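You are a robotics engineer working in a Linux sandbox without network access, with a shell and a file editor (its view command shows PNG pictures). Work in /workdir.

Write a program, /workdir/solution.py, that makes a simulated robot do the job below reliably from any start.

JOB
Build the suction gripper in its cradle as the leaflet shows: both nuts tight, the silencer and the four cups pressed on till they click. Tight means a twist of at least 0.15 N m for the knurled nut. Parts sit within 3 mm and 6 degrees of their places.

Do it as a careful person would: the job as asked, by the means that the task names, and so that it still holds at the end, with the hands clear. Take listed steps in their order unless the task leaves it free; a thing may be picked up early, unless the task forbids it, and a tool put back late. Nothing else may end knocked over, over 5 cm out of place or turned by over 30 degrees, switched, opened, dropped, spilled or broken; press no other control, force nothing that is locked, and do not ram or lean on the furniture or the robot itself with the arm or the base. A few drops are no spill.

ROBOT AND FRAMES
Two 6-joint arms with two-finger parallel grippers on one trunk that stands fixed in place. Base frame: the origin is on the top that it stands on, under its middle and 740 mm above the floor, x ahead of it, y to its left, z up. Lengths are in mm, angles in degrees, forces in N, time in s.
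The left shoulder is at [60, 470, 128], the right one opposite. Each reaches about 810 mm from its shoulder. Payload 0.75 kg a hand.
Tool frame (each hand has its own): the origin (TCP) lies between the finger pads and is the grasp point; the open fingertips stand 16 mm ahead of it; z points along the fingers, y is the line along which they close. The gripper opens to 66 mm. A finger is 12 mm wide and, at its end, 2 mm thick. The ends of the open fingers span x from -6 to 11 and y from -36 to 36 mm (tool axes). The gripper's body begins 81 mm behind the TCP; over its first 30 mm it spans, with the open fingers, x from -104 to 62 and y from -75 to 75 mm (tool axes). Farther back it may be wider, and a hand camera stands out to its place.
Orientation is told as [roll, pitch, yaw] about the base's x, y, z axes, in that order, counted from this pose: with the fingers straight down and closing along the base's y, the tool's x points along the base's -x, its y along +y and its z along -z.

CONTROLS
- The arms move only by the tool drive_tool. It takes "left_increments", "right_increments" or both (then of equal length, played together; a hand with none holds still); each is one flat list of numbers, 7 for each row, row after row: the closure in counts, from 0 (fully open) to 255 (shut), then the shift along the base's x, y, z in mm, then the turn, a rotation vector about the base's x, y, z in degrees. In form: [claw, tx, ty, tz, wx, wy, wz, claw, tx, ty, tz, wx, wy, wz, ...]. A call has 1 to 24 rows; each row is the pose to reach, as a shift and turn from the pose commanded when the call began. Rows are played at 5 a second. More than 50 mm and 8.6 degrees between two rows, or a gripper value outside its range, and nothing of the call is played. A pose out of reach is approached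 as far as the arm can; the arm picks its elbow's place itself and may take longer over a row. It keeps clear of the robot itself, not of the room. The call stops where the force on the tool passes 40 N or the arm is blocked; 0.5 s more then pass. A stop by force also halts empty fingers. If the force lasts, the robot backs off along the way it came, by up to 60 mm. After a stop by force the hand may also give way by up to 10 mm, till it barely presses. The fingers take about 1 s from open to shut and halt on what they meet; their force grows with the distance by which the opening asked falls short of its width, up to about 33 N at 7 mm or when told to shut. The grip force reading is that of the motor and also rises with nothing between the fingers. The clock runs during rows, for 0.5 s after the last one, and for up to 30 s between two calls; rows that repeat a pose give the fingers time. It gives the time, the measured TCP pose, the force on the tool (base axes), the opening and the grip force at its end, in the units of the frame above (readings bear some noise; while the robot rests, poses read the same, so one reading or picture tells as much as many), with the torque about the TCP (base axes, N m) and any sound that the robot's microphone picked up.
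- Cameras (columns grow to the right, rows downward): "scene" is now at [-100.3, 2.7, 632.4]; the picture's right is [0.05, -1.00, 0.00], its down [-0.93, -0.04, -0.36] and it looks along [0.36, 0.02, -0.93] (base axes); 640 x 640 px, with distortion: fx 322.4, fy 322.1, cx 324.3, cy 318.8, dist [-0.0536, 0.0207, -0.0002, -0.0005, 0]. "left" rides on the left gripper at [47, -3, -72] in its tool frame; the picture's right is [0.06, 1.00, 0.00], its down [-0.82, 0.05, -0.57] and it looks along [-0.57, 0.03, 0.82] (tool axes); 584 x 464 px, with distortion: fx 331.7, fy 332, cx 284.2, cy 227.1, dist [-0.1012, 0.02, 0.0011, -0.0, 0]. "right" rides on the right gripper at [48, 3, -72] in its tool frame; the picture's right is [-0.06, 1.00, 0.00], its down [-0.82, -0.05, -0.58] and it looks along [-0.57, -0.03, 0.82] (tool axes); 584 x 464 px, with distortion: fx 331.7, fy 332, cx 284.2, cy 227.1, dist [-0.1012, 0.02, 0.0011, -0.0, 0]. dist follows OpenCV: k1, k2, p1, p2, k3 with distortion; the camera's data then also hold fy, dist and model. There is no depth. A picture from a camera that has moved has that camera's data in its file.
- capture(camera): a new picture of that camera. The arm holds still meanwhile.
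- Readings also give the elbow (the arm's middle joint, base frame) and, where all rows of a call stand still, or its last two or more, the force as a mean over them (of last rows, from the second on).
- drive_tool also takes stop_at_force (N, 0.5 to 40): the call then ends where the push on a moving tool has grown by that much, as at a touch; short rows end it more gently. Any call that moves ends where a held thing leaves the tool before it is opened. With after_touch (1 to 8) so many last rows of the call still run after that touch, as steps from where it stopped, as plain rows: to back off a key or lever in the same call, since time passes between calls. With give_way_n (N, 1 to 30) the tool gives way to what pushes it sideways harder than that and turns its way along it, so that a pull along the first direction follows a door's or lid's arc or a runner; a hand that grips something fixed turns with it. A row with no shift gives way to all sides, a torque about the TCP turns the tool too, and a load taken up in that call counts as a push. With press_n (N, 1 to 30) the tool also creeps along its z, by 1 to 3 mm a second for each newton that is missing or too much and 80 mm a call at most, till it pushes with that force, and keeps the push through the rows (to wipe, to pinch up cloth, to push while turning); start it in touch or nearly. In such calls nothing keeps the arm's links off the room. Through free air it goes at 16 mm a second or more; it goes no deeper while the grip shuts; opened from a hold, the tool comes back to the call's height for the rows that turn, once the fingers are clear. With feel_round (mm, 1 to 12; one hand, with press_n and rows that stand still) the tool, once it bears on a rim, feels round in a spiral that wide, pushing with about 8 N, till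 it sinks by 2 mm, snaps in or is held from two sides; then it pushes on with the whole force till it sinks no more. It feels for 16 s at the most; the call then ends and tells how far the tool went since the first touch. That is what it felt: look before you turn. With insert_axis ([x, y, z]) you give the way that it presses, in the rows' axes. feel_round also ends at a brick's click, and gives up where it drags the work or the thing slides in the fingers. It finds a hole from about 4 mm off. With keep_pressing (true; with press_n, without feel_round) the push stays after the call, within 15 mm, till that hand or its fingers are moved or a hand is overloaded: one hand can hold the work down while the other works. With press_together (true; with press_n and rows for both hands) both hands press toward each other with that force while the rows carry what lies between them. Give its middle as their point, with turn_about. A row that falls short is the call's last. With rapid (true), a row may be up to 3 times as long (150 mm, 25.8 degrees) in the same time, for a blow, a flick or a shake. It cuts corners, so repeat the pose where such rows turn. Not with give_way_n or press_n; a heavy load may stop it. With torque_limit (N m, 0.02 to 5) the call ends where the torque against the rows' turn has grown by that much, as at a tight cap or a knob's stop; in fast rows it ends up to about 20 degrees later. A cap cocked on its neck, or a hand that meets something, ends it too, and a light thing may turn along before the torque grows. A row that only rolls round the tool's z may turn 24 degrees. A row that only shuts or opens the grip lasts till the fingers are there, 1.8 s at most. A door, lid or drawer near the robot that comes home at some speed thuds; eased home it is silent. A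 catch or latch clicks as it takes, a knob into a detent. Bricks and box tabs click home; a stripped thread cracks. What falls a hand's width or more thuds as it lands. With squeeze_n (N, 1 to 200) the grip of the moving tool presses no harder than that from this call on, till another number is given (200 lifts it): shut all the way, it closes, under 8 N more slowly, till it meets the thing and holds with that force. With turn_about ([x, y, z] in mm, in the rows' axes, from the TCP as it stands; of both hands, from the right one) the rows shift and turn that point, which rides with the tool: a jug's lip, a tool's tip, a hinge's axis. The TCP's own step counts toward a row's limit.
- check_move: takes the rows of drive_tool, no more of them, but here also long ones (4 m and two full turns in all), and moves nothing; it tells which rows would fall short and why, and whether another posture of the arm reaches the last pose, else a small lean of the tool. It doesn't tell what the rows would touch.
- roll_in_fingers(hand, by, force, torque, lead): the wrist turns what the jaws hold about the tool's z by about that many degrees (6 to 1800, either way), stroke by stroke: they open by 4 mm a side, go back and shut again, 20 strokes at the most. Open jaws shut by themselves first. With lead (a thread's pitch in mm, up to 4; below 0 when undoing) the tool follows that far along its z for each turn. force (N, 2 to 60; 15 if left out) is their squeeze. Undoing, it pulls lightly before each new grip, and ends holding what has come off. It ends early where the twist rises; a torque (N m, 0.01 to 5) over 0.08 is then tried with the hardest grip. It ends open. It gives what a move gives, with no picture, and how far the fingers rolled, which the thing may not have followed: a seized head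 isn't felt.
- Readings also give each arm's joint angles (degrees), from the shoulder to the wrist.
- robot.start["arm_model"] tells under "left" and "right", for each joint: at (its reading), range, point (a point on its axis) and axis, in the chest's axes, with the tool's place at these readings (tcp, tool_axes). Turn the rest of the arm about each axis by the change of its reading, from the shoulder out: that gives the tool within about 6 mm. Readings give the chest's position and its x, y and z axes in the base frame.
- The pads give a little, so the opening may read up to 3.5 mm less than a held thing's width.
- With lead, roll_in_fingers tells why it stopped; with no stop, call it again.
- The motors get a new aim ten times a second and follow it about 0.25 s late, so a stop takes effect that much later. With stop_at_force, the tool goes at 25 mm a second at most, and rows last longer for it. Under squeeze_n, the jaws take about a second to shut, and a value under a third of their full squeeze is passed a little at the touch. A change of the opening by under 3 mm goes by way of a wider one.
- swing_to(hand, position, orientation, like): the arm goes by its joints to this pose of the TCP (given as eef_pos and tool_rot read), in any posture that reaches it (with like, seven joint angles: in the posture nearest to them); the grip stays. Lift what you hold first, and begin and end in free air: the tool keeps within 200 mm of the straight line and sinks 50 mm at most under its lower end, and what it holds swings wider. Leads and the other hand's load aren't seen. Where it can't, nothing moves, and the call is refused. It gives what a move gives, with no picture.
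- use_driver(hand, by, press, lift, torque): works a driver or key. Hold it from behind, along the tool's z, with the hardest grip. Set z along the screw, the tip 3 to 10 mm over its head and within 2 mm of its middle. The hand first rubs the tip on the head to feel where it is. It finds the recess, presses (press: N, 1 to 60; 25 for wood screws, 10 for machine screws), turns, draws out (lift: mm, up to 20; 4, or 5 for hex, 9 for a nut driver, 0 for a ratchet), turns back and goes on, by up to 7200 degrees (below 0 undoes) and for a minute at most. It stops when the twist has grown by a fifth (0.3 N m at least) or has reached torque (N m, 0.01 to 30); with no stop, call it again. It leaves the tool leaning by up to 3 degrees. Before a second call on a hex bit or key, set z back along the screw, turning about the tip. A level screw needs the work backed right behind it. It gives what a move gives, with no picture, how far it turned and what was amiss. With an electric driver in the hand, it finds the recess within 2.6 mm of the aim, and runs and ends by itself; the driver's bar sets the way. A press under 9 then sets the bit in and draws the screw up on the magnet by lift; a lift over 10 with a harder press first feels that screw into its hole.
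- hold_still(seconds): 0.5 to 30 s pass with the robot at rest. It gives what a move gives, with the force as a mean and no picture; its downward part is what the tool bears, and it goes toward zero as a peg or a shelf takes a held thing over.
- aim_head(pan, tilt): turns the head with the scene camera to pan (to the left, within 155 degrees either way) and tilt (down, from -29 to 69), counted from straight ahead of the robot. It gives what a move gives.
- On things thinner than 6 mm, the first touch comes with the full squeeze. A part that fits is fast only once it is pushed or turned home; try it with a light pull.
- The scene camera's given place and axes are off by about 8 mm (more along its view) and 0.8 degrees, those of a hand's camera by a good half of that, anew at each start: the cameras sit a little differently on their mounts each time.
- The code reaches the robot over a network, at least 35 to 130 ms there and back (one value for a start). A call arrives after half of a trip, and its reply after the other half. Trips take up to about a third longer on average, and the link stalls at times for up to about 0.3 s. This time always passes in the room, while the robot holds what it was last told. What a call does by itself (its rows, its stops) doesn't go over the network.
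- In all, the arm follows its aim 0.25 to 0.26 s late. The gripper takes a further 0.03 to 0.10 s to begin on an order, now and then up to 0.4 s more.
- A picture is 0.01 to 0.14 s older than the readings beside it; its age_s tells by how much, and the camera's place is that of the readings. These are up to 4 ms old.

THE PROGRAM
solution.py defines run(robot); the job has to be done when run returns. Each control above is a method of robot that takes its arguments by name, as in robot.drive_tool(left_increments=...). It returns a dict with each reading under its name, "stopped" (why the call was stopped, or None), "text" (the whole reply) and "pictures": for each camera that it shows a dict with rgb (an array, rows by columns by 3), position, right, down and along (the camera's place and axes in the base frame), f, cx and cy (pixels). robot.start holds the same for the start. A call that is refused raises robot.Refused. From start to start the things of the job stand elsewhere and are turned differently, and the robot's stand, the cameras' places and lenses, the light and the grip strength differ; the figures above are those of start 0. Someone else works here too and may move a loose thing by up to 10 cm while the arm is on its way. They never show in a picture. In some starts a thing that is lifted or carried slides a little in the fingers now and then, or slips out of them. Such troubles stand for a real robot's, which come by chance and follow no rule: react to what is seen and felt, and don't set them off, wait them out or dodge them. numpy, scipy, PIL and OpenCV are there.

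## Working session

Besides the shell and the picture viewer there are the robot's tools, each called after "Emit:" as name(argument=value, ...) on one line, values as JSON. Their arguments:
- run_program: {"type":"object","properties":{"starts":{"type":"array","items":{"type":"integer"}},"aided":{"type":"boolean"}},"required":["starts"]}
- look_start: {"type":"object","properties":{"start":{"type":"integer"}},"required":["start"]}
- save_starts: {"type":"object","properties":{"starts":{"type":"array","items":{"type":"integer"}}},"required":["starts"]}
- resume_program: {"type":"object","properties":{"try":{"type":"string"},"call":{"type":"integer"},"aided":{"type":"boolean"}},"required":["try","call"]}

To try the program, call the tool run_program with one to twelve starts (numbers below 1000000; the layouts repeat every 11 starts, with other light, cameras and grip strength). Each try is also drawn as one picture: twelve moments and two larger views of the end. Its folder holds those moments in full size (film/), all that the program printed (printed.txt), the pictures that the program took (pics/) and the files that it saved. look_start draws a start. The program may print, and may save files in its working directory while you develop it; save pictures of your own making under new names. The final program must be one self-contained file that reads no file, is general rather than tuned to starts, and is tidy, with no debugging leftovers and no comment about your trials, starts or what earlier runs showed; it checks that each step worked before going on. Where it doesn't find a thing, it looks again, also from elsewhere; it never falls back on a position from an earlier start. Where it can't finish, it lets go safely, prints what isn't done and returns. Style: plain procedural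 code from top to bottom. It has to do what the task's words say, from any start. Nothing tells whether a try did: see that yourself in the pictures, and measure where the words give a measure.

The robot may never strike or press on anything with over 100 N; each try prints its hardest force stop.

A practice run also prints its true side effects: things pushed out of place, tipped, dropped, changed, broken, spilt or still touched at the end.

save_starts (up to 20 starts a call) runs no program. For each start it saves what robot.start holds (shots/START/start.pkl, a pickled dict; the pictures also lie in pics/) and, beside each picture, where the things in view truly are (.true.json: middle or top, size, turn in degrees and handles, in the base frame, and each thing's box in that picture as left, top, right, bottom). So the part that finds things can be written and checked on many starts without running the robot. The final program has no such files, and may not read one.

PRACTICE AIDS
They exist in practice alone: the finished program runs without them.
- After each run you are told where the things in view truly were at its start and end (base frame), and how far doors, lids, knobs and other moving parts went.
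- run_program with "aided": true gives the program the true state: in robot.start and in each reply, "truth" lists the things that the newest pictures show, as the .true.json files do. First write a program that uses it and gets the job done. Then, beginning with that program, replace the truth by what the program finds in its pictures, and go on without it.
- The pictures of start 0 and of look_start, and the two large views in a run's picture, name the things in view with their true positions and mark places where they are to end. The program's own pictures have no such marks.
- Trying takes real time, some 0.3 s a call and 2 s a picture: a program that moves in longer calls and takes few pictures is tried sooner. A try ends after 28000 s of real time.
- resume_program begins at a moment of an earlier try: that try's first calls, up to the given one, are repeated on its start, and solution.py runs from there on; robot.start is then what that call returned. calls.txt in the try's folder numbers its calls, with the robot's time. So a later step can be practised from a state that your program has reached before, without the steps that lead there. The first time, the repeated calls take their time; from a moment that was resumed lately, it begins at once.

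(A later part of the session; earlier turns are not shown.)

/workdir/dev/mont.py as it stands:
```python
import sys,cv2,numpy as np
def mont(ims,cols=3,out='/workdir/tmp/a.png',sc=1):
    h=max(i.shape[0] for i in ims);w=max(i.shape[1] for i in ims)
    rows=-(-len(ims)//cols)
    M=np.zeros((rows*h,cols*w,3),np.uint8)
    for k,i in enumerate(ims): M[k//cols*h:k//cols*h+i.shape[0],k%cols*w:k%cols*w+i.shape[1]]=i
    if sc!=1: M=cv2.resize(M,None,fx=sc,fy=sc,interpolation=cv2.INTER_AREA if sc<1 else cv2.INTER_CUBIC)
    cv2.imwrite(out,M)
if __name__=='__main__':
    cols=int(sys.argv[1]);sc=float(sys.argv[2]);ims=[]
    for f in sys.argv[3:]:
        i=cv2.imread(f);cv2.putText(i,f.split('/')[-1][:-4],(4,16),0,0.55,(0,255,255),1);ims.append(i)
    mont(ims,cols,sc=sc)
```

View /workdir/tmp/a.png

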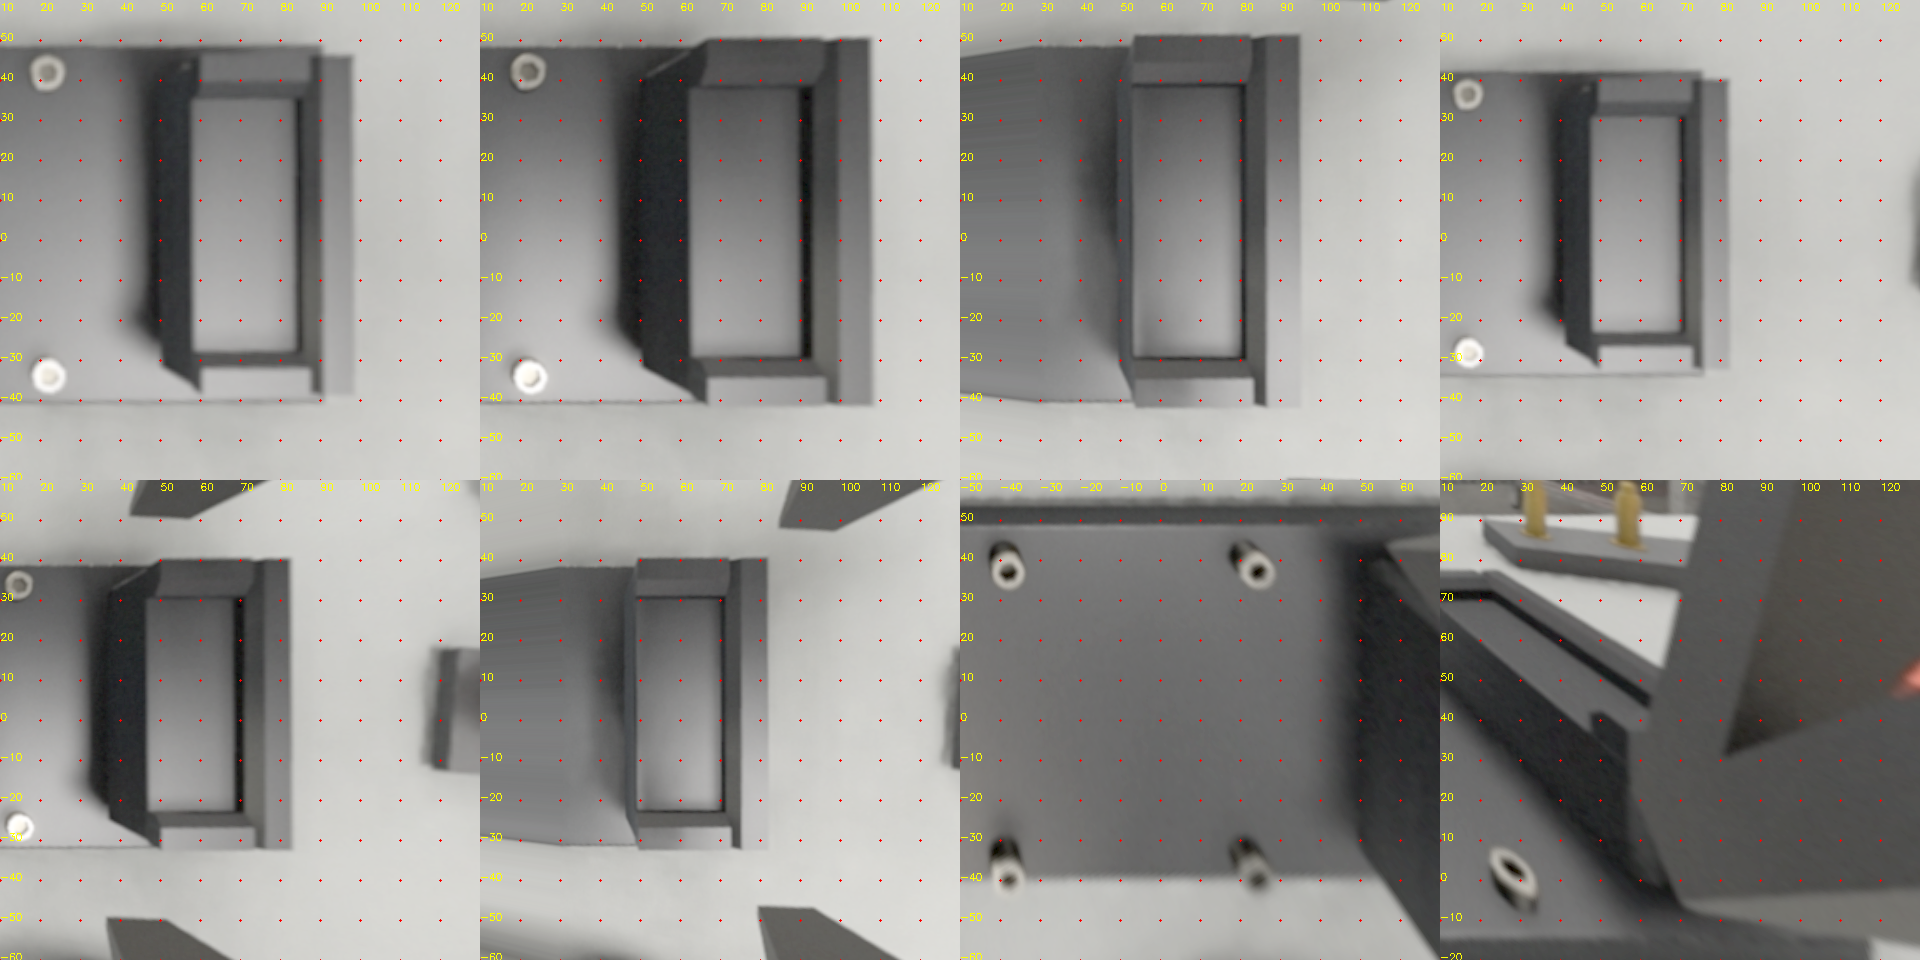

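Emit:
save_starts(starts=[11,12,13,14,15,16,17,18,19,20,21,22,23,24,25,26,27,28,29,30])

```text
shots/11: start.pkl, pics/000_scene.true.json, pics/000_right.true.json, pics/000_left.true.json
shots/12: start.pkl, pics/000_scene.true.json, pics/000_right.true.json, pics/000_left.true.json
shots/13: start.pkl, pics/000_scene.true.json, pics/000_right.true.json, pics/000_left.true.json
shots/14: start.pkl, pics/000_scene.true.json, pics/000_right.true.json, pics/000_left.true.json
shots/15: start.pkl, pics/000_scene.true.json, pics/000_right.true.json, pics/000_left.true.json
shots/16: start.pkl, pics/000_scene.true.json, pics/000_right.true.json, pics/000_left.true.json
shots/17: start.pkl, pics/000_scene.true.json, pics/000_right.true.json, pics/000_left.true.json
shots/18: start.pkl, pics/000_scene.true.json, pics/000_right.true.json, pics/000_left.true.json
shots/19: start.pkl, pics/000_scene.true.json, pics/000_right.true.json, pics/000_left.true.json
shots/20: start.pkl, pics/000_scene.true.json, pics/000_right.true.json, pics/000_left.true.json
shots/21: start.pkl, pics/000_scene.true.json, pics/000_right.true.json, pics/000_left.true.json
shots/22: start.pkl, pics/000_scene.true.json, pics/000_right.true.json, pics/000_left.true.json
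shots/23: start.pkl, pics/000_scene.true.json, pics/000_right.true.json, pics/000_left.true.json
shots/24: start.pkl, pics/000_scene.true.json, pics/000_right.true.json, pics/000_left.true.json
shots/25: start.pkl, pics/000_scene.true.json, pics/000_right.true.json, pics/000_left.true.json
shots/26: start.pkl, pics/000_scene.true.json, pics/000_right.true.json, pics/000_left.true.json
shots/27: start.pkl, pics/000_scene.true.json, pics/000_right.true.json, pics/000_left.true.json
shots/28: start.pkl, pics/000_scene.true.json, pics/000_right.true.json, pics/000_left.true.json
shots/29: start.pkl, pics/000_scene.true.json, pics/000_right.true.json, pics/000_left.true.json
shots/30: start.pkl, pics/000_scene.true.json, pics/000_right.true.json, pics/000_left.true.json
```

```bash
cd /workdir; mkdir -p src; cat > src/10_base.py <<'EOF'
"""Builds the suction gripper in its cradle, in the order of the leaflet.

The scene camera finds the parts roughly. The hand cameras then fit edge models of the parts, and one
Kalman filter learns from those fits both where the parts are and how the arms' readings are off.
Lengths are in mm, angles in degrees, poses are 4 x 4 matrices in the base frame.
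"""
from itertools import combinations, product
from types import SimpleNamespace

import cv2
import numpy as np
from scipy import ndimage
from scipy.spatial.transform import Rotation

inverse = np.linalg.inv
norm = np.linalg.norm


class Trouble(Exception):
    """A step did not work out."""


# ---------------------------------------------------------------- geometry

FINGERS_DOWN = np.diag([-1.0, 1.0, -1.0])


def turn(vector):
    return cv2.Rodrigues(np.radians(np.array(vector, float)))[0]


def pose(position=(0, 0, 0), axes=np.eye(3)):
    result = np.eye(4)
    result[:3, :3] = axes
    result[:3, 3] = position
    return result


def twist(six):
    return pose(six[:3], turn(six[3:]))


def level(x, y, z, yaw):
    return twist([x, y, z, 0, 0, yaw])


def hand_down(x, y, z, yaw):
    return level(x, y, z, yaw) @ pose(axes=FINGERS_DOWN)


def apply(frame, points):
    return np.asarray(points, float) @ frame[:3, :3].T + frame[:3, 3]


def difference(goal, start):
    """Shift and rotation vector, in the base's axes, that lead from start to goal."""
    rotation = Rotation.from_matrix(goal[:3, :3] @ start[:3, :3].T)
    return np.r_[goal[:3, 3] - start[:3, 3], rotation.as_rotvec(degrees=True)]


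def heading(vector):
    return np.degrees(np.arctan2(vector[1], vector[0]))


def yaw_of(frame):
    return heading(frame[:, 1]) - 90


def tilt_of(frame):
    return np.degrees(np.arccos(np.clip(frame[2, 2], -1, 1)))


def wrap(angle, period=360):
    return (angle + period / 2) % period - period / 2


def steps(reach, step):
    count = int(reach / step)
    return np.arange(-count, count + 1) * step


# ---------------------------------------------------------------- cameras

def camera_pose(picture):
    axes = np.column_stack([picture["right"], picture["down"], picture["along"]])
    return pose(picture["position"], Rotation.from_matrix(axes).as_matrix())


def project(picture, points):
    """Pixels of points that are given in the camera's frame."""
    depth = np.maximum(points[..., 2], 1.0)
    x, y = points[..., 0] / depth, points[..., 1] / depth
    k1, k2, p1, p2, k3 = picture.get("dist", np.zeros(5))
    r2 = np.minimum(x * x + y * y, 3.0)
    radial = 1 + r2 * (k1 + r2 * (k2 + r2 * k3))
    u = x * radial + 2 * p1 * x * y + p2 * (r2 + 2 * x * x)
    v = y * radial + p1 * (r2 + 2 * y * y) + 2 * p2 * x * y
    return np.stack([u * picture["f"] + picture["cx"], v * picture.get("fy", picture["f"]) + picture["cy"]], -1)


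def sample(image, pixels, border=cv2.BORDER_REPLICATE):
    return cv2.remap(image, np.clip(pixels, -9999, 9999).astype(np.float32), None, cv2.INTER_LINEAR, borderMode=border)


def blur(image, sigma):
    return cv2.GaussianBlur(image.astype(np.float32), (0, 0), sigma)


EOF
cat > src/40_scene.py <<'EOF'
# ---------------------------------------------------------------- survey by the scene camera

CELL = 2.0
MAP_X, MAP_Y = np.meshgrid(np.arange(-220, 461, CELL), np.arange(-520, 521, CELL), indexing="ij")


def top_view(picture, height):
    """The picture redrawn as a map of the level at that height."""
    points = np.stack([MAP_X, MAP_Y, np.full_like(MAP_X, height)], -1)
    pixels = project(picture, apply(inverse(camera_pose(picture)), points))
    return sample(picture["rgb"].astype(np.float32), pixels, cv2.BORDER_CONSTANT) + 4


def grown(mask, distance):
    return ndimage.distance_transform_edt(~mask) * CELL <= distance


def find_bench(picture):
    """The bench top's colour over the map, where it lies bare, and where big things or its edge bound it."""
    view = np.log(blur(top_view(picture, 0), 1.2))
    slope = norm(np.gradient(blur(view, 1.0), axis=(0, 1)), axis=(0, 3))
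    middle = (abs(MAP_X - 110) < 190) & (abs(MAP_Y) < 350)
    x, y = (MAP_X - 110) / 300, MAP_Y / 300
    terms = np.stack([np.ones_like(x), x, y, x * x, x * y, y * y], -1)
    colour = np.median(view[middle & (slope < 0.02)], axis=0)
    for tolerance in (0.25, 0.2, 0.15, 0.15):
        off = view - colour
        bare = (abs(off.mean(-1)) < tolerance) & (np.ptp(off, axis=-1) < tolerance / 2) & (slope < 0.03)
        used = terms[bare & middle]
        colour = terms @ np.linalg.solve(used.T @ used + np.diag([0, 0, 0, 100, 100, 100]), used.T @ view[bare & middle])
    labels, _ = ndimage.label(ndimage.binary_opening(bare, iterations=2))
    areas = np.bincount(labels[middle], minlength=labels.max() + 1) * CELL ** 2
    bare = (labels > 0) & (areas[labels] > 9000)
    return np.exp(colour), bare


EOF
cat > dev/s1.py <<'EOF'
import pickle,json,sys
from mont import mont
exec(open('/workdir/src/10_base.py').read()+open('/workdir/src/40_scene.py').read())
ims=[]
for s in range(11,31):
    p=pickle.load(open(f'/workdir/shots/{s}/start.pkl','rb'))['pictures']['scene']
    col,bare=find_bench(p)
    im=np.clip(top_view(p,0)/col*140,0,255).astype(np.uint8)
    im[bare&~ndimage.binary_erosion(bare)]=(0,255,0)
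    ims.append(im[::-1,::-1,::-1])
mont(ims,4,sc=.9)
EOF
cd dev; time python3 s1.py
```

```text
real	0m3.069s
user	0m2.948s
sys	0m0.217s
```

View /workdir/tmp/a.png

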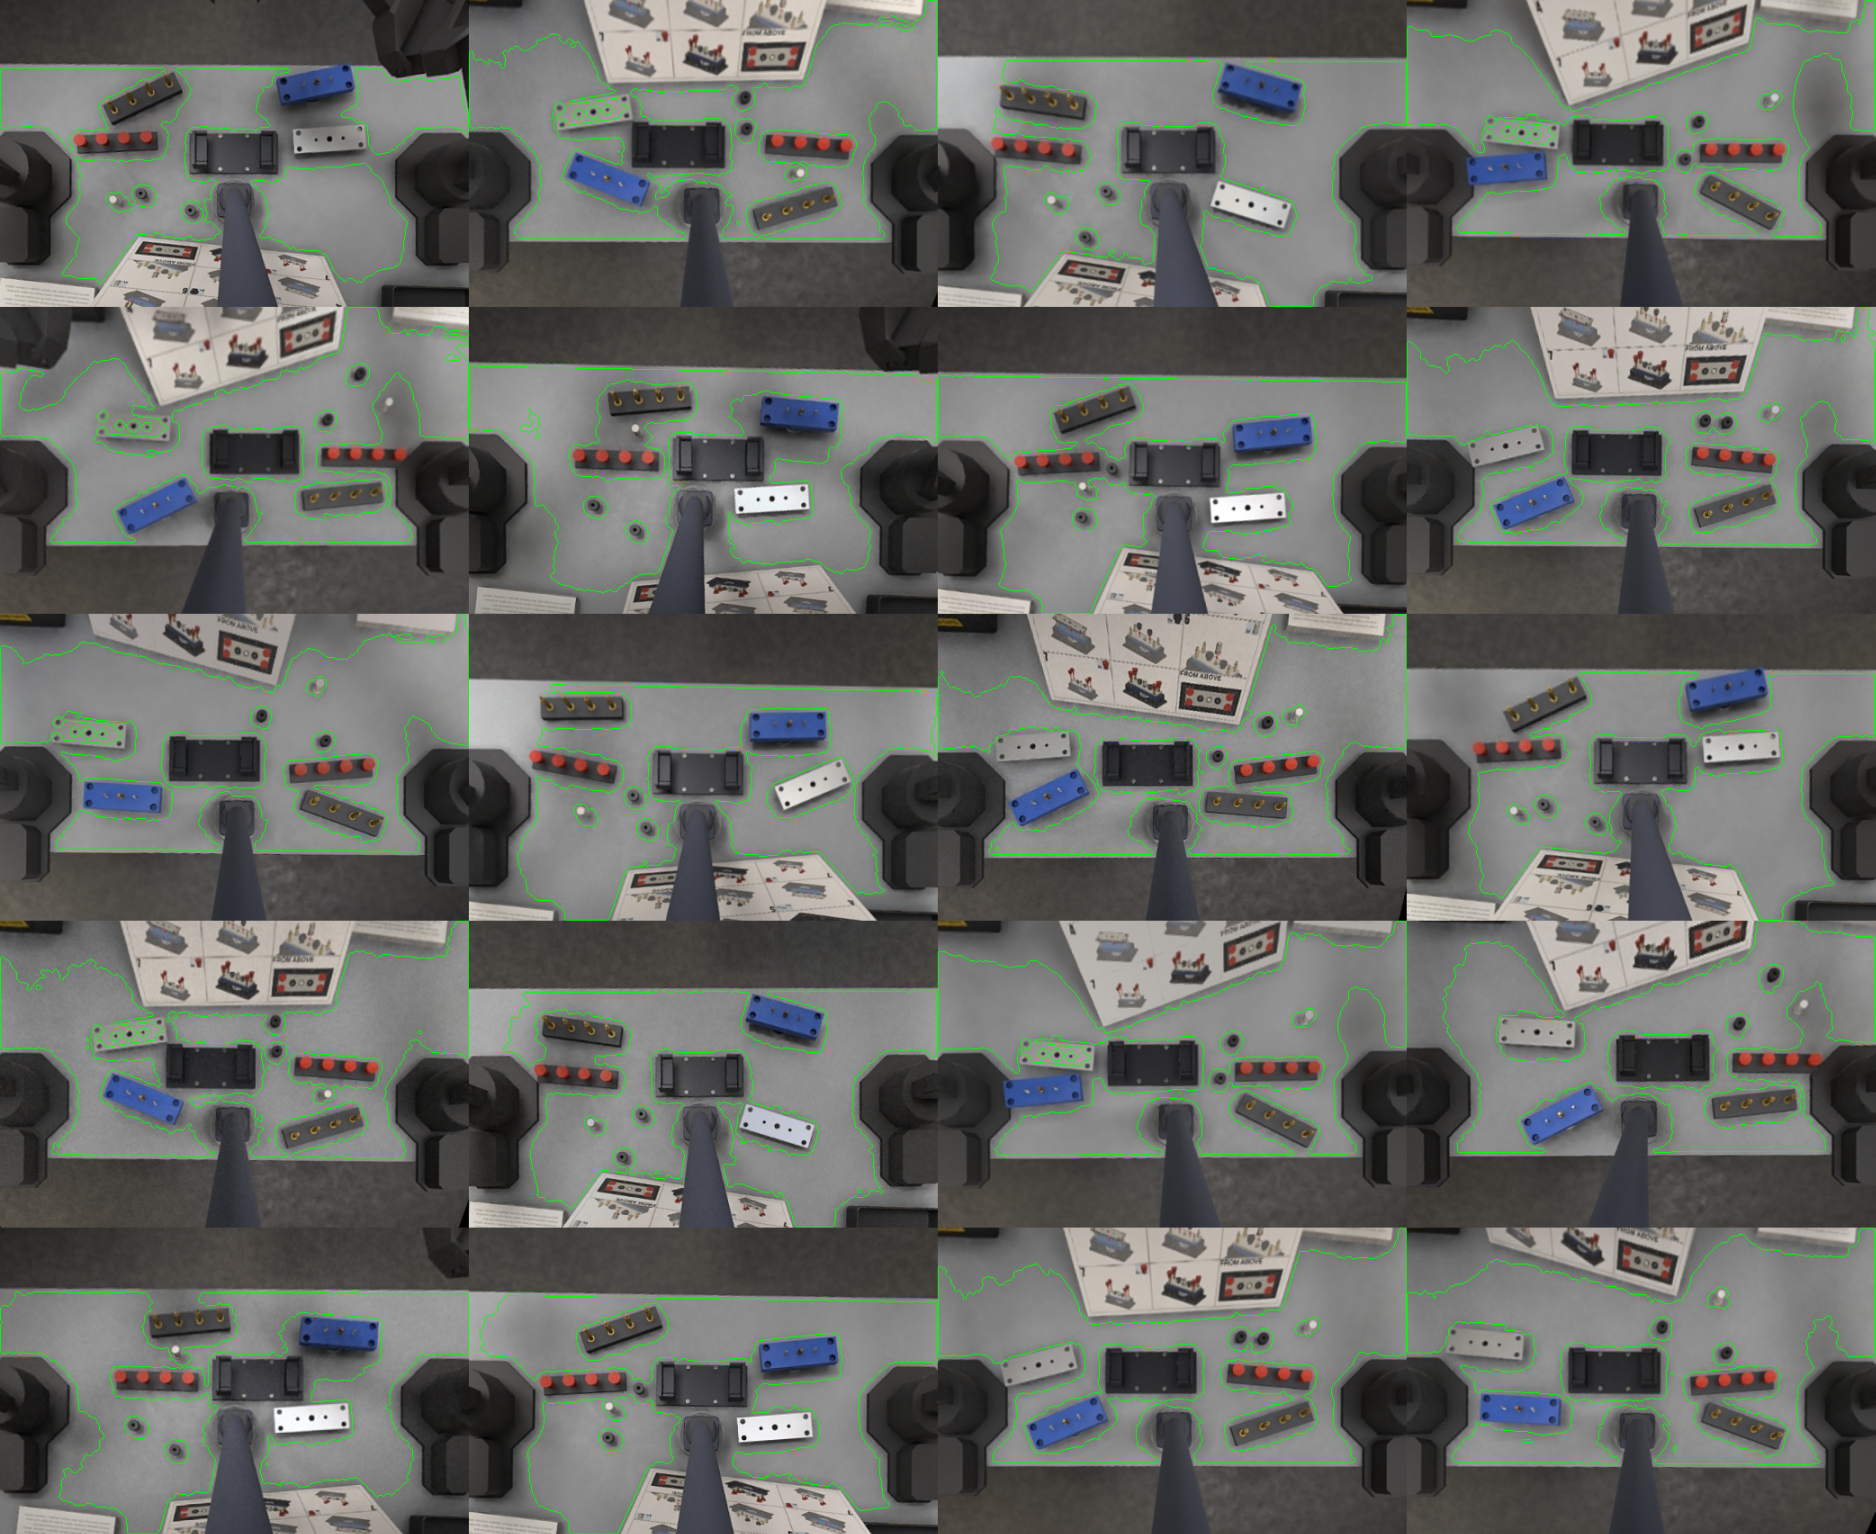

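```bash
cd /workdir; python3 - <<'EOF'
s=open('src/40_scene.py').read()
s=s.replace('''"""The bench top's colour over the map, where it lies bare, and where big things or its edge bound it."""''','''"""The bench top's colour over the map, and where it lies bare."""''')
s=s.replace('''    labels, _ = ndimage.label(ndimage.binary_opening(bare, iterations=2))
''','''    shaded = (off.mean(-1) < 0) & (off.mean(-1) > -0.4) & (np.ptp(off, axis=-1) < 0.1) & (slope < 0.03)
    labels, _ = ndimage.label(ndimage.binary_opening(bare | shaded, iterations=2))
''')
s+='''def find_paper(view, bare):
    """Where the leaflet and other printed matter cover the map: their drawings look like parts."""
    pale = (view.min(-1) > 0.93) & ~grown(bare, 3)
    sheets = ndimage.binary_fill_holes(~grown(~grown(pale, 16), 16) & ~bare)
    labels, count = ndimage.label(grown(~grown(~sheets, 45), 45))
    paper = np.zeros(bare.shape, np.uint8)
    for label in range(1, count + 1):
        sheet = grown(labels == label, 25) & sheets
        cv2.fillConvexPoly(paper, cv2.convexHull(cv2.findNonZero(sheet.astype(np.uint8))), 1)
    return paper > 0


def disc(radius, x=0.0, y=0.0):
    return lambda u, v: np.hypot(u - x, v - y) - radius


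def oblong(half_length, half_width):
    return lambda u, v: np.maximum(abs(u) - half_length, abs(v) - half_width)


def mean_over(image, figure, band=(-999, 0), yaw=0.0):
    """At each cell, the image's mean in a band of distances from the edge of a figure laid there."""
    x, y = np.meshgrid(steps(126, CELL), steps(126, CELL), indexing="ij")
    c, s = np.cos(np.radians(yaw)), np.sin(np.radians(yaw))
    distance = figure(c * x + s * y, c * y - s * x)
    kernel = ((distance > band[0]) & (distance <= band[1])).astype(np.float32)
    margin = int((126 - np.maximum(abs(x), abs(y))[kernel > 0].max()) / CELL)
    kernel = kernel[margin:len(kernel) - margin, margin:len(kernel) - margin]
    return cv2.filter2D(image.astype(np.float32), -1, kernel / kernel.sum())


def peaks(score_at, allowed, least, apart, yaws=(0.0,)):
    """The best places (x, y, yaw, score) of a score map that depends on the yaw, best first."""
    scores = np.array([score_at(yaw) for yaw in yaws])
    best = np.where(allowed, scores.max(0), -np.inf)
    found = []
    while best.max() > least and len(found) < 8:
        i, j = np.unravel_index(best.argmax(), best.shape)
        found.append((MAP_X[i, j], MAP_Y[i, j], yaws[scores[:, i, j].argmax()], best[i, j]))
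        best[np.hypot(MAP_X - MAP_X[i, j], MAP_Y - MAP_Y[i, j]) < apart] = -np.inf
    return found


def covered_by(figure, places):
    mask = np.zeros(MAP_X.shape, bool)
    for x, y, yaw, _ in places:
        local = apply(inverse(level(x, y, 0, yaw)), np.stack([MAP_X, MAP_Y, 0 * MAP_X], -1))
        mask |= figure(local[..., 0], local[..., 1]) < 0
    return mask


def ramp(values, low, high):
    return np.clip((values - low) / (high - low), 0, 1)


def find_things(picture):
    """For each kind of thing, the places (x, y, yaw, score) where the scene picture shows one."""
    bench, bare = find_bench(picture)
    low, high = top_view(picture, 18) / bench, top_view(picture, 32) / bench
    paper = find_paper(top_view(picture, 0) / bench, bare)
    free = grown(bare, 75) & ~paper
    red, green, blue = np.moveaxis(high, -1, 0)
    yaws = np.arange(0, 180, 4.0)
    found = {}

    def stands_out(image, figure, band):
        return lambda yaw: mean_over(image, figure, yaw=yaw) - mean_over(image, figure, band, yaw)

    blueness = ramp((blue - red) / (blue + red), 0.1, 0.25)
    redness = ramp((red - green) / (red + green), 0.15, 0.3)
    brass = ramp(np.minimum(red, green) - blue, 0.05, 0.2) * (1 - redness)
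    dark = ramp(low.max(-1), 0.9, 0.6)
    found["body"] = peaks(stands_out(blueness, oblong(81, 28), (3, 12)), free, 0.5, 100, yaws)[:1]
    found["cradle"] = peaks(stands_out(dark, oblong(97, 45), (1, 12)), free, 0.4, 100, yaws)[:2]
    free &= ~covered_by(oblong(84, 32), found["body"]) & ~covered_by(oblong(97, 45), found["cradle"][:1])

    grey = low.mean(-1).astype(np.float32)
    filled = cv2.morphologyEx(grey, cv2.MORPH_CLOSE, cv2.getStructuringElement(cv2.MORPH_ELLIPSE, (11, 11)))
    pits = ramp(1 - grey / filled, 0.05, 0.3)
    metal = ramp(filled, 0.6, 0.8) * ramp(np.ptp(low, axis=-1) / filled, 0.35, 0.2)

    def holes(u, v):
        return np.min([disc(radius - 1, x, y)(u, v) for x, y, radius in PLATE_HOLES], axis=0)

    def face(u, v):
        return np.maximum(oblong(77, 24)(u, v), 5 - holes(u, v))

    found["plate"] = peaks(lambda yaw: mean_over(pits, holes, yaw=yaw) + mean_over(metal - pits, face, yaw=yaw) - 1,
                           free, 0.35, 100, np.arange(0, 180, 3.0))[:1]
    free &= ~covered_by(oblong(83, 30), found["plate"])

    found["cup"] = peaks(stands_out(redness, disc(11), (7, 11)), free, 0.45, 22)
    found["stem"] = peaks(lambda _: blur(brass, 3), free & ~covered_by(disc(17), found["cup"]), 0.2, 30)
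    found["holder"] = peaks(stands_out(np.maximum(dark, np.maximum(redness, brass)), oblong(88, 22), (3, 12)),
                            free, 0.45, 60, yaws)[:2]
    free &= ~covered_by(oblong(88, 22), found["holder"])

    light = np.log(blur(high.min(-1), 0.8))
    ring = [(round(10 * np.cos(a)), round(10 * np.sin(a))) for a in np.radians(np.arange(0, 360, 22.5))]
    around = np.sort([np.roll(np.log(blur(low.max(-1), 1)), shift, (0, 1)) for shift in ring], axis=0)
    found["nut"] = peaks(lambda _: np.minimum(around[4], 0) - mean_over(np.log(low.max(-1)), disc(11)), free, 0.2, 24)
    around = np.sort([np.roll(light, shift, (0, 1)) for shift in ring], axis=0)
    found["silencer"] = peaks(lambda _: mean_over(light, disc(7)) - np.maximum(around[-2], -0.1), free, 0.04, 24)
    return found, paper


EOF'''[:-3]
open('src/40_scene.py','w').write(s)
EOF
cat > dev/s1.py <<'EOF'
import pickle,json,sys
from mont import mont
PLATE_HOLES=[(68*i,17.5*j,5.55) for i in(-1,1) for j in(-1,1)]+[(-30,0,3.62),(30,0,3.62),(0,0,6.26)]
exec(open('/workdir/src/10_base.py').read()+open('/workdir/src/40_scene.py').read())
N={'gripper body':'body','retaining plate':'plate','cup stem':'stem','suction cup':'cup','knurled nut':'nut','exhaust silencer':'silencer'}
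ims=[]
for s in range(int(sys.argv[1]),int(sys.argv[2])):
    p=pickle.load(open(f'/workdir/shots/{s}/start.pkl','rb'))['pictures']['scene']
    tr=json.load(open(f'/workdir/shots/{s}/pics/000_scene.true.json'))['things']
    F,paper=find_things(p);txt=f'{s:2d} '
    for n,k in N.items():
        T=np.array([t['centre'][:2] for t in tr if t['name']==n]);d=[norm(T-f[:2],axis=1).min() for f in F[k]]
        good=[f[3] for f,e in zip(F[k],d) if e<32];bad=[f[3] for f,e in zip(F[k],d) if e>=32]
        txt+=f"{k[:3]} {'' if len(good)==len(T) else 'MISS%d '%len(good)}{min(good,default=0):.2f}/{max(bad,default=0):.2f} e{max([e for e in d if e<32],default=0):.0f} "
    print(txt,'cr',[tuple(np.round(f,2).tolist()) for f in F['cradle']][:1],[round(float(f[3]),2) for f in F['cradle'][1:]],[round(float(f[3]),2) for f in F['holder']])
EOF
cd dev; time python3 s1.py 0 31
```

```text
 0 bod 0.90/0.00 e16 pla 0.98/0.00 e15 ste 0.63/0.00 e8 cup 0.99/0.00 e10 nut 0.54/0.83 e10 sil 0.27/0.04 e9  cr [(124.0, -2.0, 92.0, 0.66)] [0.55] [0.79, 0.61]
 1 bod 0.94/0.00 e13 pla 0.95/0.00 e19 ste 0.63/0.91 e13 cup 1.00/0.00 e16 nut 0.96/0.99 e20 sil 0.27/0.00 e12  cr [(118.0, 42.0, 88.0, 0.81)] [0.44] [0.91, 0.83]
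 2 bod 0.85/0.00 e3 pla 0.99/0.00 e4 ste 0.60/0.00 e10 cup 0.99/0.00 e6 nut 0.50/0.71 e4 sil 0.30/0.06 e4  cr [(112.0, 2.0, 92.0, 0.74)] [0.54] [0.71, 0.67]
 3 bod 0.97/0.00 e10 pla 0.98/0.00 e8 ste 0.63/0.92 e20 cup 1.00/0.00 e22 nut 0.87/0.94 e17 sil 0.30/0.34 e21  cr [(130.0, 60.0, 92.0, 0.84)] [0.44] [0.92, 0.82]
 4 bod 0.96/0.00 e15 pla 0.91/0.00 e18 ste 0.62/0.93 e22 cup 0.99/0.00 e24 nut 1.04/1.24 e29 sil 0.30/0.00 e26  cr [(114.0, -60.0, 88.0, 0.83)] [0.48] [0.91, 0.69]
 5 bod 0.95/0.00 e13 pla 0.94/0.00 e9 ste 0.40/0.25 e21 cup 1.00/0.49 e14 nut 0.56/0.67 e9 sil 0.22/0.15 e13  cr [(102.0, -44.0, 92.0, 0.7)] [0.59] [0.75, 0.54]
 6 bod 0.97/0.00 e5 pla 0.98/0.00 e6 ste 0.61/0.00 e5 cup 1.00/0.00 e4 nut 0.59/3.07 e4 sil 0.34/0.09 e8  cr [(112.0, 6.0, 88.0, 0.76)] [0.57] [0.82, 0.65]
 7 bod 0.96/0.00 e9 pla 0.99/0.00 e11 ste 0.62/0.92 e20 cup 1.00/0.00 e19 nut 0.99/0.89 e22 sil 0.36/0.00 e19  cr [(124.0, 58.0, 92.0, 0.86)] [0.43] [0.92, 0.83]
 8 bod 0.96/0.00 e4 pla 0.94/0.00 e4 ste 0.60/0.00 e14 cup 1.00/0.00 e12 nut 1.05/0.92 e12 sil 0.35/0.05 e9  cr [(130.0, 54.0, 92.0, 0.82)] [0.45] [0.9, 0.83]
 9 bod 0.93/0.00 e14 pla 0.99/0.00 e14 ste 0.57/0.00 e16 cup 0.99/0.00 e16 nut 0.57/0.86 e14 sil 0.35/0.08 e13  cr [(120.0, -8.0, 88.0, 0.7)] [0.57] [0.81, 0.71]
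10 bod 0.96/0.00 e13 pla 0.89/0.00 e13 ste 0.64/0.95 e11 cup 0.99/0.00 e13 nut 0.88/1.00 e12 sil 0.27/0.08 e16  cr [(140.0, 40.0, 92.0, 0.84)] [0.45] [0.89, 0.81]
11 bod 0.94/0.00 e4 pla 0.92/0.00 e6 ste 0.49/0.00 e13 cup 1.00/0.00 e10 nut 0.62/1.42 e8 sil 0.30/0.00 e9  cr [(112.0, 0.0, 88.0, 0.76)] [0.56] [0.76, 0.61]
12 bod 0.94/0.00 e9 pla 0.92/0.00 e10 ste 0.64/0.95 e9 cup 1.00/0.00 e7 nut 0.95/0.69 e6 sil 0.34/0.00 e6  cr [(128.0, 48.0, 88.0, 0.64)] [0.48] [0.87, 0.84]
13 bod 0.77/0.00 e11 pla 0.91/0.00 e4 ste MISS5 0.22/0.00 e26 cup 0.97/0.00 e19 nut 0.54/0.56 e11 sil 0.30/0.08 e16  cr [(-220.0, -412.0, 88.0, 0.64)] [0.59] [0.74, 0.64]
14 bod 0.95/0.00 e6 pla 0.95/0.00 e6 ste 0.64/0.95 e9 cup 1.00/0.00 e8 nut 0.79/0.68 e5 sil 0.30/0.05 e5  cr [(132.0, 50.0, 88.0, 0.79)] [0.46] [0.91, 0.84]
15 bod 0.97/0.00 e3 pla 0.94/0.00 e4 ste 0.62/0.00 e14 cup 0.98/0.00 e16 nut 1.02/0.63 e18 sil 0.29/0.05 e14  cr [(128.0, -42.0, 92.0, 0.85)] [0.45] [0.93, 0.69]
16 bod 0.92/0.00 e16 pla 1.00/0.00 e17 ste 0.56/0.28 e15 cup 1.00/0.52 e17 nut 0.68/0.70 e15 sil 0.36/0.18 e16  cr [(114.0, -34.0, 88.0, 0.65)] [0.59] [0.77, 0.55]
17 bod 0.97/0.00 e15 pla 0.99/0.00 e11 ste 0.62/0.00 e20 cup 1.00/0.00 e13 nut 0.54/0.80 e18 sil 0.37/0.09 e8  cr [(100.0, -6.0, 88.0, 0.73)] [0.59] [0.75, 0.62]
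18 bod 0.97/0.00 e3 pla 0.93/0.00 e2 ste 0.61/0.92 e16 cup 1.00/0.00 e16 nut 1.03/0.90 e16 sil 0.25/0.04 e14  cr [(126.0, 54.0, 88.0, 0.87)] [0.44] [0.92, 0.85]
19 bod 0.96/0.00 e5 pla 0.95/0.00 e8 ste 0.61/0.92 e7 cup 1.00/0.00 e7 nut 1.00/1.00 e9 sil 0.13/0.00 e9  cr [(128.0, 44.0, 88.0, 0.84)] [0.46] [0.9, 0.83]
20 bod 0.95/0.00 e19 pla 0.96/0.00 e20 ste 0.63/0.00 e19 cup 0.99/0.00 e15 nut 0.57/2.51 e17 sil 0.34/0.08 e14  cr [(98.0, 10.0, 88.0, 0.77)] [0.54] [0.74, 0.72]
21 bod 0.97/0.00 e13 pla MISS0 0.00/0.44 e0 ste 0.64/0.89 e17 cup 1.00/0.00 e19 nut 1.01/0.97 e19 sil 0.36/0.08 e17  cr [(118.0, 54.0, 88.0, 0.83)] [0.45] [0.9, 0.84]
22 bod 0.86/0.00 e16 pla 0.96/0.00 e16 ste 0.67/0.00 e10 cup 0.99/0.00 e13 nut 0.52/0.46 e8 sil 0.31/0.00 e13  cr [(124.0, 2.0, 88.0, 0.64)] [0.54] [0.82, 0.68]
23 bod 0.96/0.00 e1 pla 0.93/0.00 e1 ste 0.62/0.93 e15 cup 1.00/0.00 e16 nut 0.96/0.89 e11 sil 0.33/0.05 e9  cr [(126.0, 52.0, 88.0, 0.76)] [0.43] [0.91, 0.84]
24 bod 0.90/0.00 e17 pla 0.84/0.00 e12 ste 0.55/0.00 e16 cup 1.00/0.00 e9 nut 0.62/0.43 e4 sil 0.26/0.00 e2  cr [(106.0, 6.0, 92.0, 0.81)] [0.58] [0.66, 0.63]
25 bod 0.97/0.00 e7 pla 0.95/0.00 e9 ste 0.65/0.94 e4 cup 1.00/0.00 e7 nut 0.80/0.87 e4 sil 0.15/0.00 e7  cr [(134.0, 42.0, 92.0, 0.8)] [0.46] [0.91, 0.85]
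26 bod 0.97/0.00 e12 pla 0.92/0.00 e18 ste 0.64/1.00 e11 cup 0.94/0.00 e13 nut 1.05/0.99 e16 sil 0.35/0.29 e18  cr [(144.0, -50.0, 92.0, 0.69)] [0.48] [0.9, 0.73]
27 bod 0.91/0.00 e5 pla 0.99/0.00 e6 ste 0.54/0.00 e5 cup 1.00/0.00 e7 nut 0.60/0.63 e7 sil 0.44/0.11 e6  cr [(114.0, -50.0, 88.0, 0.66)] [0.58] [0.83, 0.6]
28 bod 0.97/0.00 e11 pla 1.00/0.00 e9 ste 0.63/0.00 e13 cup 1.00/0.00 e7 nut 0.64/1.16 e9 sil 0.32/0.09 e6  cr [(102.0, 4.0, 88.0, 0.69)] [0.55] [0.83, 0.69]
29 bod 0.97/0.00 e1 pla 0.98/0.00 e2 ste 0.64/0.94 e1 cup 1.00/0.00 e4 nut 1.02/0.73 e4 sil 0.31/0.04 e4  cr [(132.0, 46.0, 88.0, 0.78)] [0.45] [0.91, 0.86]
30 bod 0.93/0.00 e13 pla 0.89/0.00 e17 ste 0.66/0.94 e11 cup 1.00/0.00 e9 nut 1.03/0.78 e10 sil 0.34/0.06 e5  cr [(132.0, 56.0, 88.0, 0.73)] [0.46] [0.83, 0.83]
real	1m52.918s
user	1m51.126s
sys	0m1.586s
```

```bash
cd /workdir; python3 - <<'EOF'
s=open('src/40_scene.py').read()
s=s.replace("    free = grown(bare, 75) & ~paper\n","""    free = ~grown(~grown(bare, 110), 100) & ~paper & (abs(MAP_X - 120) < 300)
    free &= (np.hypot(MAP_X, MAP_Y) > 60) & (abs(MAP_Y) < 410)
    free &= ~covered_by(disc(100), [(x, y, 0, 0) for x, y, _ in shoulders])
""").replace("def find_things(picture):","def find_things(picture, shoulders):")
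s=s.replace('''    around = np.sort([np.roll(np.log(blur(low.max(-1), 1)), shift, (0, 1)) for shift in ring], axis=0)
    found["nut"] = peaks(lambda _: np.minimum(around[4], 0) - mean_over(np.log(low.max(-1)), disc(11)), free, 0.2, 24)
''','')
s=s.replace('''    light = np.log(blur(high''','''    shade = np.log(blur(low.max(-1), 0.8))
    found["nut"] = peaks(lambda _: mean_over(ramp(np.minimum(closed(shade, 38), 0) - shade, 0.05, 0.45), disc(11)),
                         free, 0.6, 24)
    light = np.log(blur(high''')
s=s.replace("cv2.morphologyEx(grey, cv2.MORPH_CLOSE, cv2.getStructuringElement(cv2.MORPH_ELLIPSE, (11, 11)))","closed(grey, 22)")
s=s.replace('''def ramp(''','''def closed(image, size):
    """The image without its dark spots of less than that size."""
    element = cv2.getStructuringElement(cv2.MORPH_ELLIPSE, (int(size / CELL),) * 2)
    return cv2.morphologyEx(image.astype(np.float32), cv2.MORPH_CLOSE, element)


def ramp(''')
open('src/40_scene.py','w').write(s)
s=open('dev/s1.py').read()
s=s.replace("find_things(p)","find_things(p,[(60,470,128),(60,-470,128)])").replace("for s in range(int(sys.argv[1]),int(sys.argv[2])):","for s in eval(sys.argv[1]):")
s=s.replace("        txt+=f","        if len(good)!=len(T) or max(bad,default=0)>.6*min(good): txt+=f")
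s=s.replace("    print(txt,","    if len(txt)>4 or abs(F['cradle'][0][0]-120)>40: print(txt,")
s+='''    else: continue
    im=np.clip(top_view(p,20)/find_bench(p)[0]*140,0,255).astype(np.uint8);im[paper&~ndimage.binary_erosion(paper)]=(0,255,0);im=im[::-1,::-1,::-1].copy()
    for k in F:
        for f in F[k]:
            c=(int((520-f[1])/2),int((460-f[0])/2));cv2.circle(im,c,1,(255,0,255),-1);cv2.putText(im,k[:2],(c[0]+3,c[1]-5),0,.35,(0,255,255))
    cv2.putText(im,str(s),(5,15),0,.5,(0,255,255));ims.append(im)
if ims: mont(ims[:6],3,sc=1.15)
'''
open('dev/s1.py','w').write(s)
EOF
cd dev; time python3 s1.py "range(31)"
```

```text
 0 ste MISS1 0.66/0.00 e8 cup MISS3 0.71/0.00 e9 nut 0.94/0.94 e11  cr [(124.0, -2.0, 92.0, 0.66)] [0.42] [0.79, 0.6]
 1 nut 1.00/0.65 e20  cr [(118.0, 42.0, 88.0, 0.81)] [0.42] [0.91, 0.83]
 2 nut 0.93/0.97 e7  cr [(112.0, 2.0, 92.0, 0.74)] [0.53] [0.71, 0.67]
 3 nut 1.00/0.82 e17  cr [(130.0, 60.0, 92.0, 0.84)] [0.44] [0.92, 0.82]
 4 ste 0.62/0.93 e22 nut 1.00/0.92 e29  cr [(114.0, -60.0, 88.0, 0.83)] [0.46] [0.91, 0.69]
 5 nut 0.96/0.98 e9  cr [(102.0, -44.0, 92.0, 0.7)] [0.59] [0.75, 0.54]
 6 nut 0.94/0.95 e4  cr [(112.0, 6.0, 88.0, 0.76)] [0.57] [0.82, 0.65]
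 7 nut 1.00/0.68 e22  cr [(124.0, 58.0, 92.0, 0.86)] [0.43] [0.92, 0.83]
 8 nut 1.00/0.75 e12  cr [(130.0, 54.0, 92.0, 0.82)] [0.45] [0.9, 0.83]
 9 nut 0.93/0.99 e14  cr [(120.0, -8.0, 88.0, 0.7)] [0.57] [0.81, 0.71]
10 nut 1.00/0.69 e12  cr [(140.0, 40.0, 92.0, 0.84)] [0.45] [0.89, 0.81]
11 nut 0.92/0.94 e8  cr [(112.0, 0.0, 88.0, 0.76)] [0.56] [0.76, 0.61]
12 nut 1.00/0.78 e7  cr [(128.0, 48.0, 88.0, 0.64)] [0.48] [0.87, 0.84]
13 ste MISS0 0.00/0.00 e0 nut 0.92/1.00 e9  cr [(218.0, 276.0, 76.0, 0.59)] [0.58] [0.74, 0.64]
14 nut 1.00/0.80 e6  cr [(132.0, 50.0, 88.0, 0.79)] [0.46] [0.91, 0.84]
15 bod MISS0 0.00/0.66 e0 nut 1.00/0.70 e18  cr [(128.0, -42.0, 92.0, 0.85)] [0.44] [0.93, 0.69]
16 nut 0.97/0.99 e13  cr [(114.0, -34.0, 88.0, 0.65)] [0.59] [0.77, 0.55]
17 nut 0.96/0.99 e14  cr [(100.0, -6.0, 88.0, 0.73)] [0.59] [0.75, 0.62]
18 nut 1.00/0.67 e17  cr [(126.0, 54.0, 88.0, 0.87)] [0.44] [0.92, 0.85]
19 nut 1.00/0.76 e9  cr [(128.0, 44.0, 88.0, 0.84)] [0.46] [0.9, 0.83]
20 nut 0.91/0.99 e18  cr [(98.0, 10.0, 88.0, 0.77)] [0.54] [0.74, 0.72]
21 pla MISS0 0.00/0.44 e0 nut 1.00/0.75 e19  cr [(118.0, 54.0, 88.0, 0.83)] [0.45] [0.9, 0.84]
22 ste MISS1 0.71/0.00 e10 cup MISS3 0.99/0.00 e13 nut 0.92/0.98 e7  cr [(124.0, 2.0, 88.0, 0.64)] [] [0.82, 0.62]
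23 nut 1.00/0.69 e12  cr [(126.0, 52.0, 88.0, 0.76)] [0.43] [0.91, 0.84]
24 nut 0.91/0.96 e6  cr [(106.0, 6.0, 92.0, 0.81)] [0.55] [0.66, 0.63]
25 nut 1.00/0.79 e7  cr [(134.0, 42.0, 92.0, 0.8)] [0.46] [0.91, 0.85]
26 nut 1.00/0.72 e16  cr [(144.0, -50.0, 92.0, 0.69)] [0.48] [0.9, 0.73]
27 nut 0.98/0.99 e7  cr [(114.0, -50.0, 88.0, 0.66)] [0.58] [0.83, 0.6]
28 nut 0.94/0.99 e14  cr [(102.0, 4.0, 88.0, 0.69)] [0.55] [0.83, 0.69]
29 nut 1.00/0.71 e3  cr [(132.0, 46.0, 88.0, 0.78)] [0.45] [0.91, 0.86]
30 nut 1.00/0.74 e10  cr [(132.0, 56.0, 88.0, 0.73)] [0.46] [0.83, 0.83]
real	1m50.818s
user	1m48.896s
sys	0m1.466s
```

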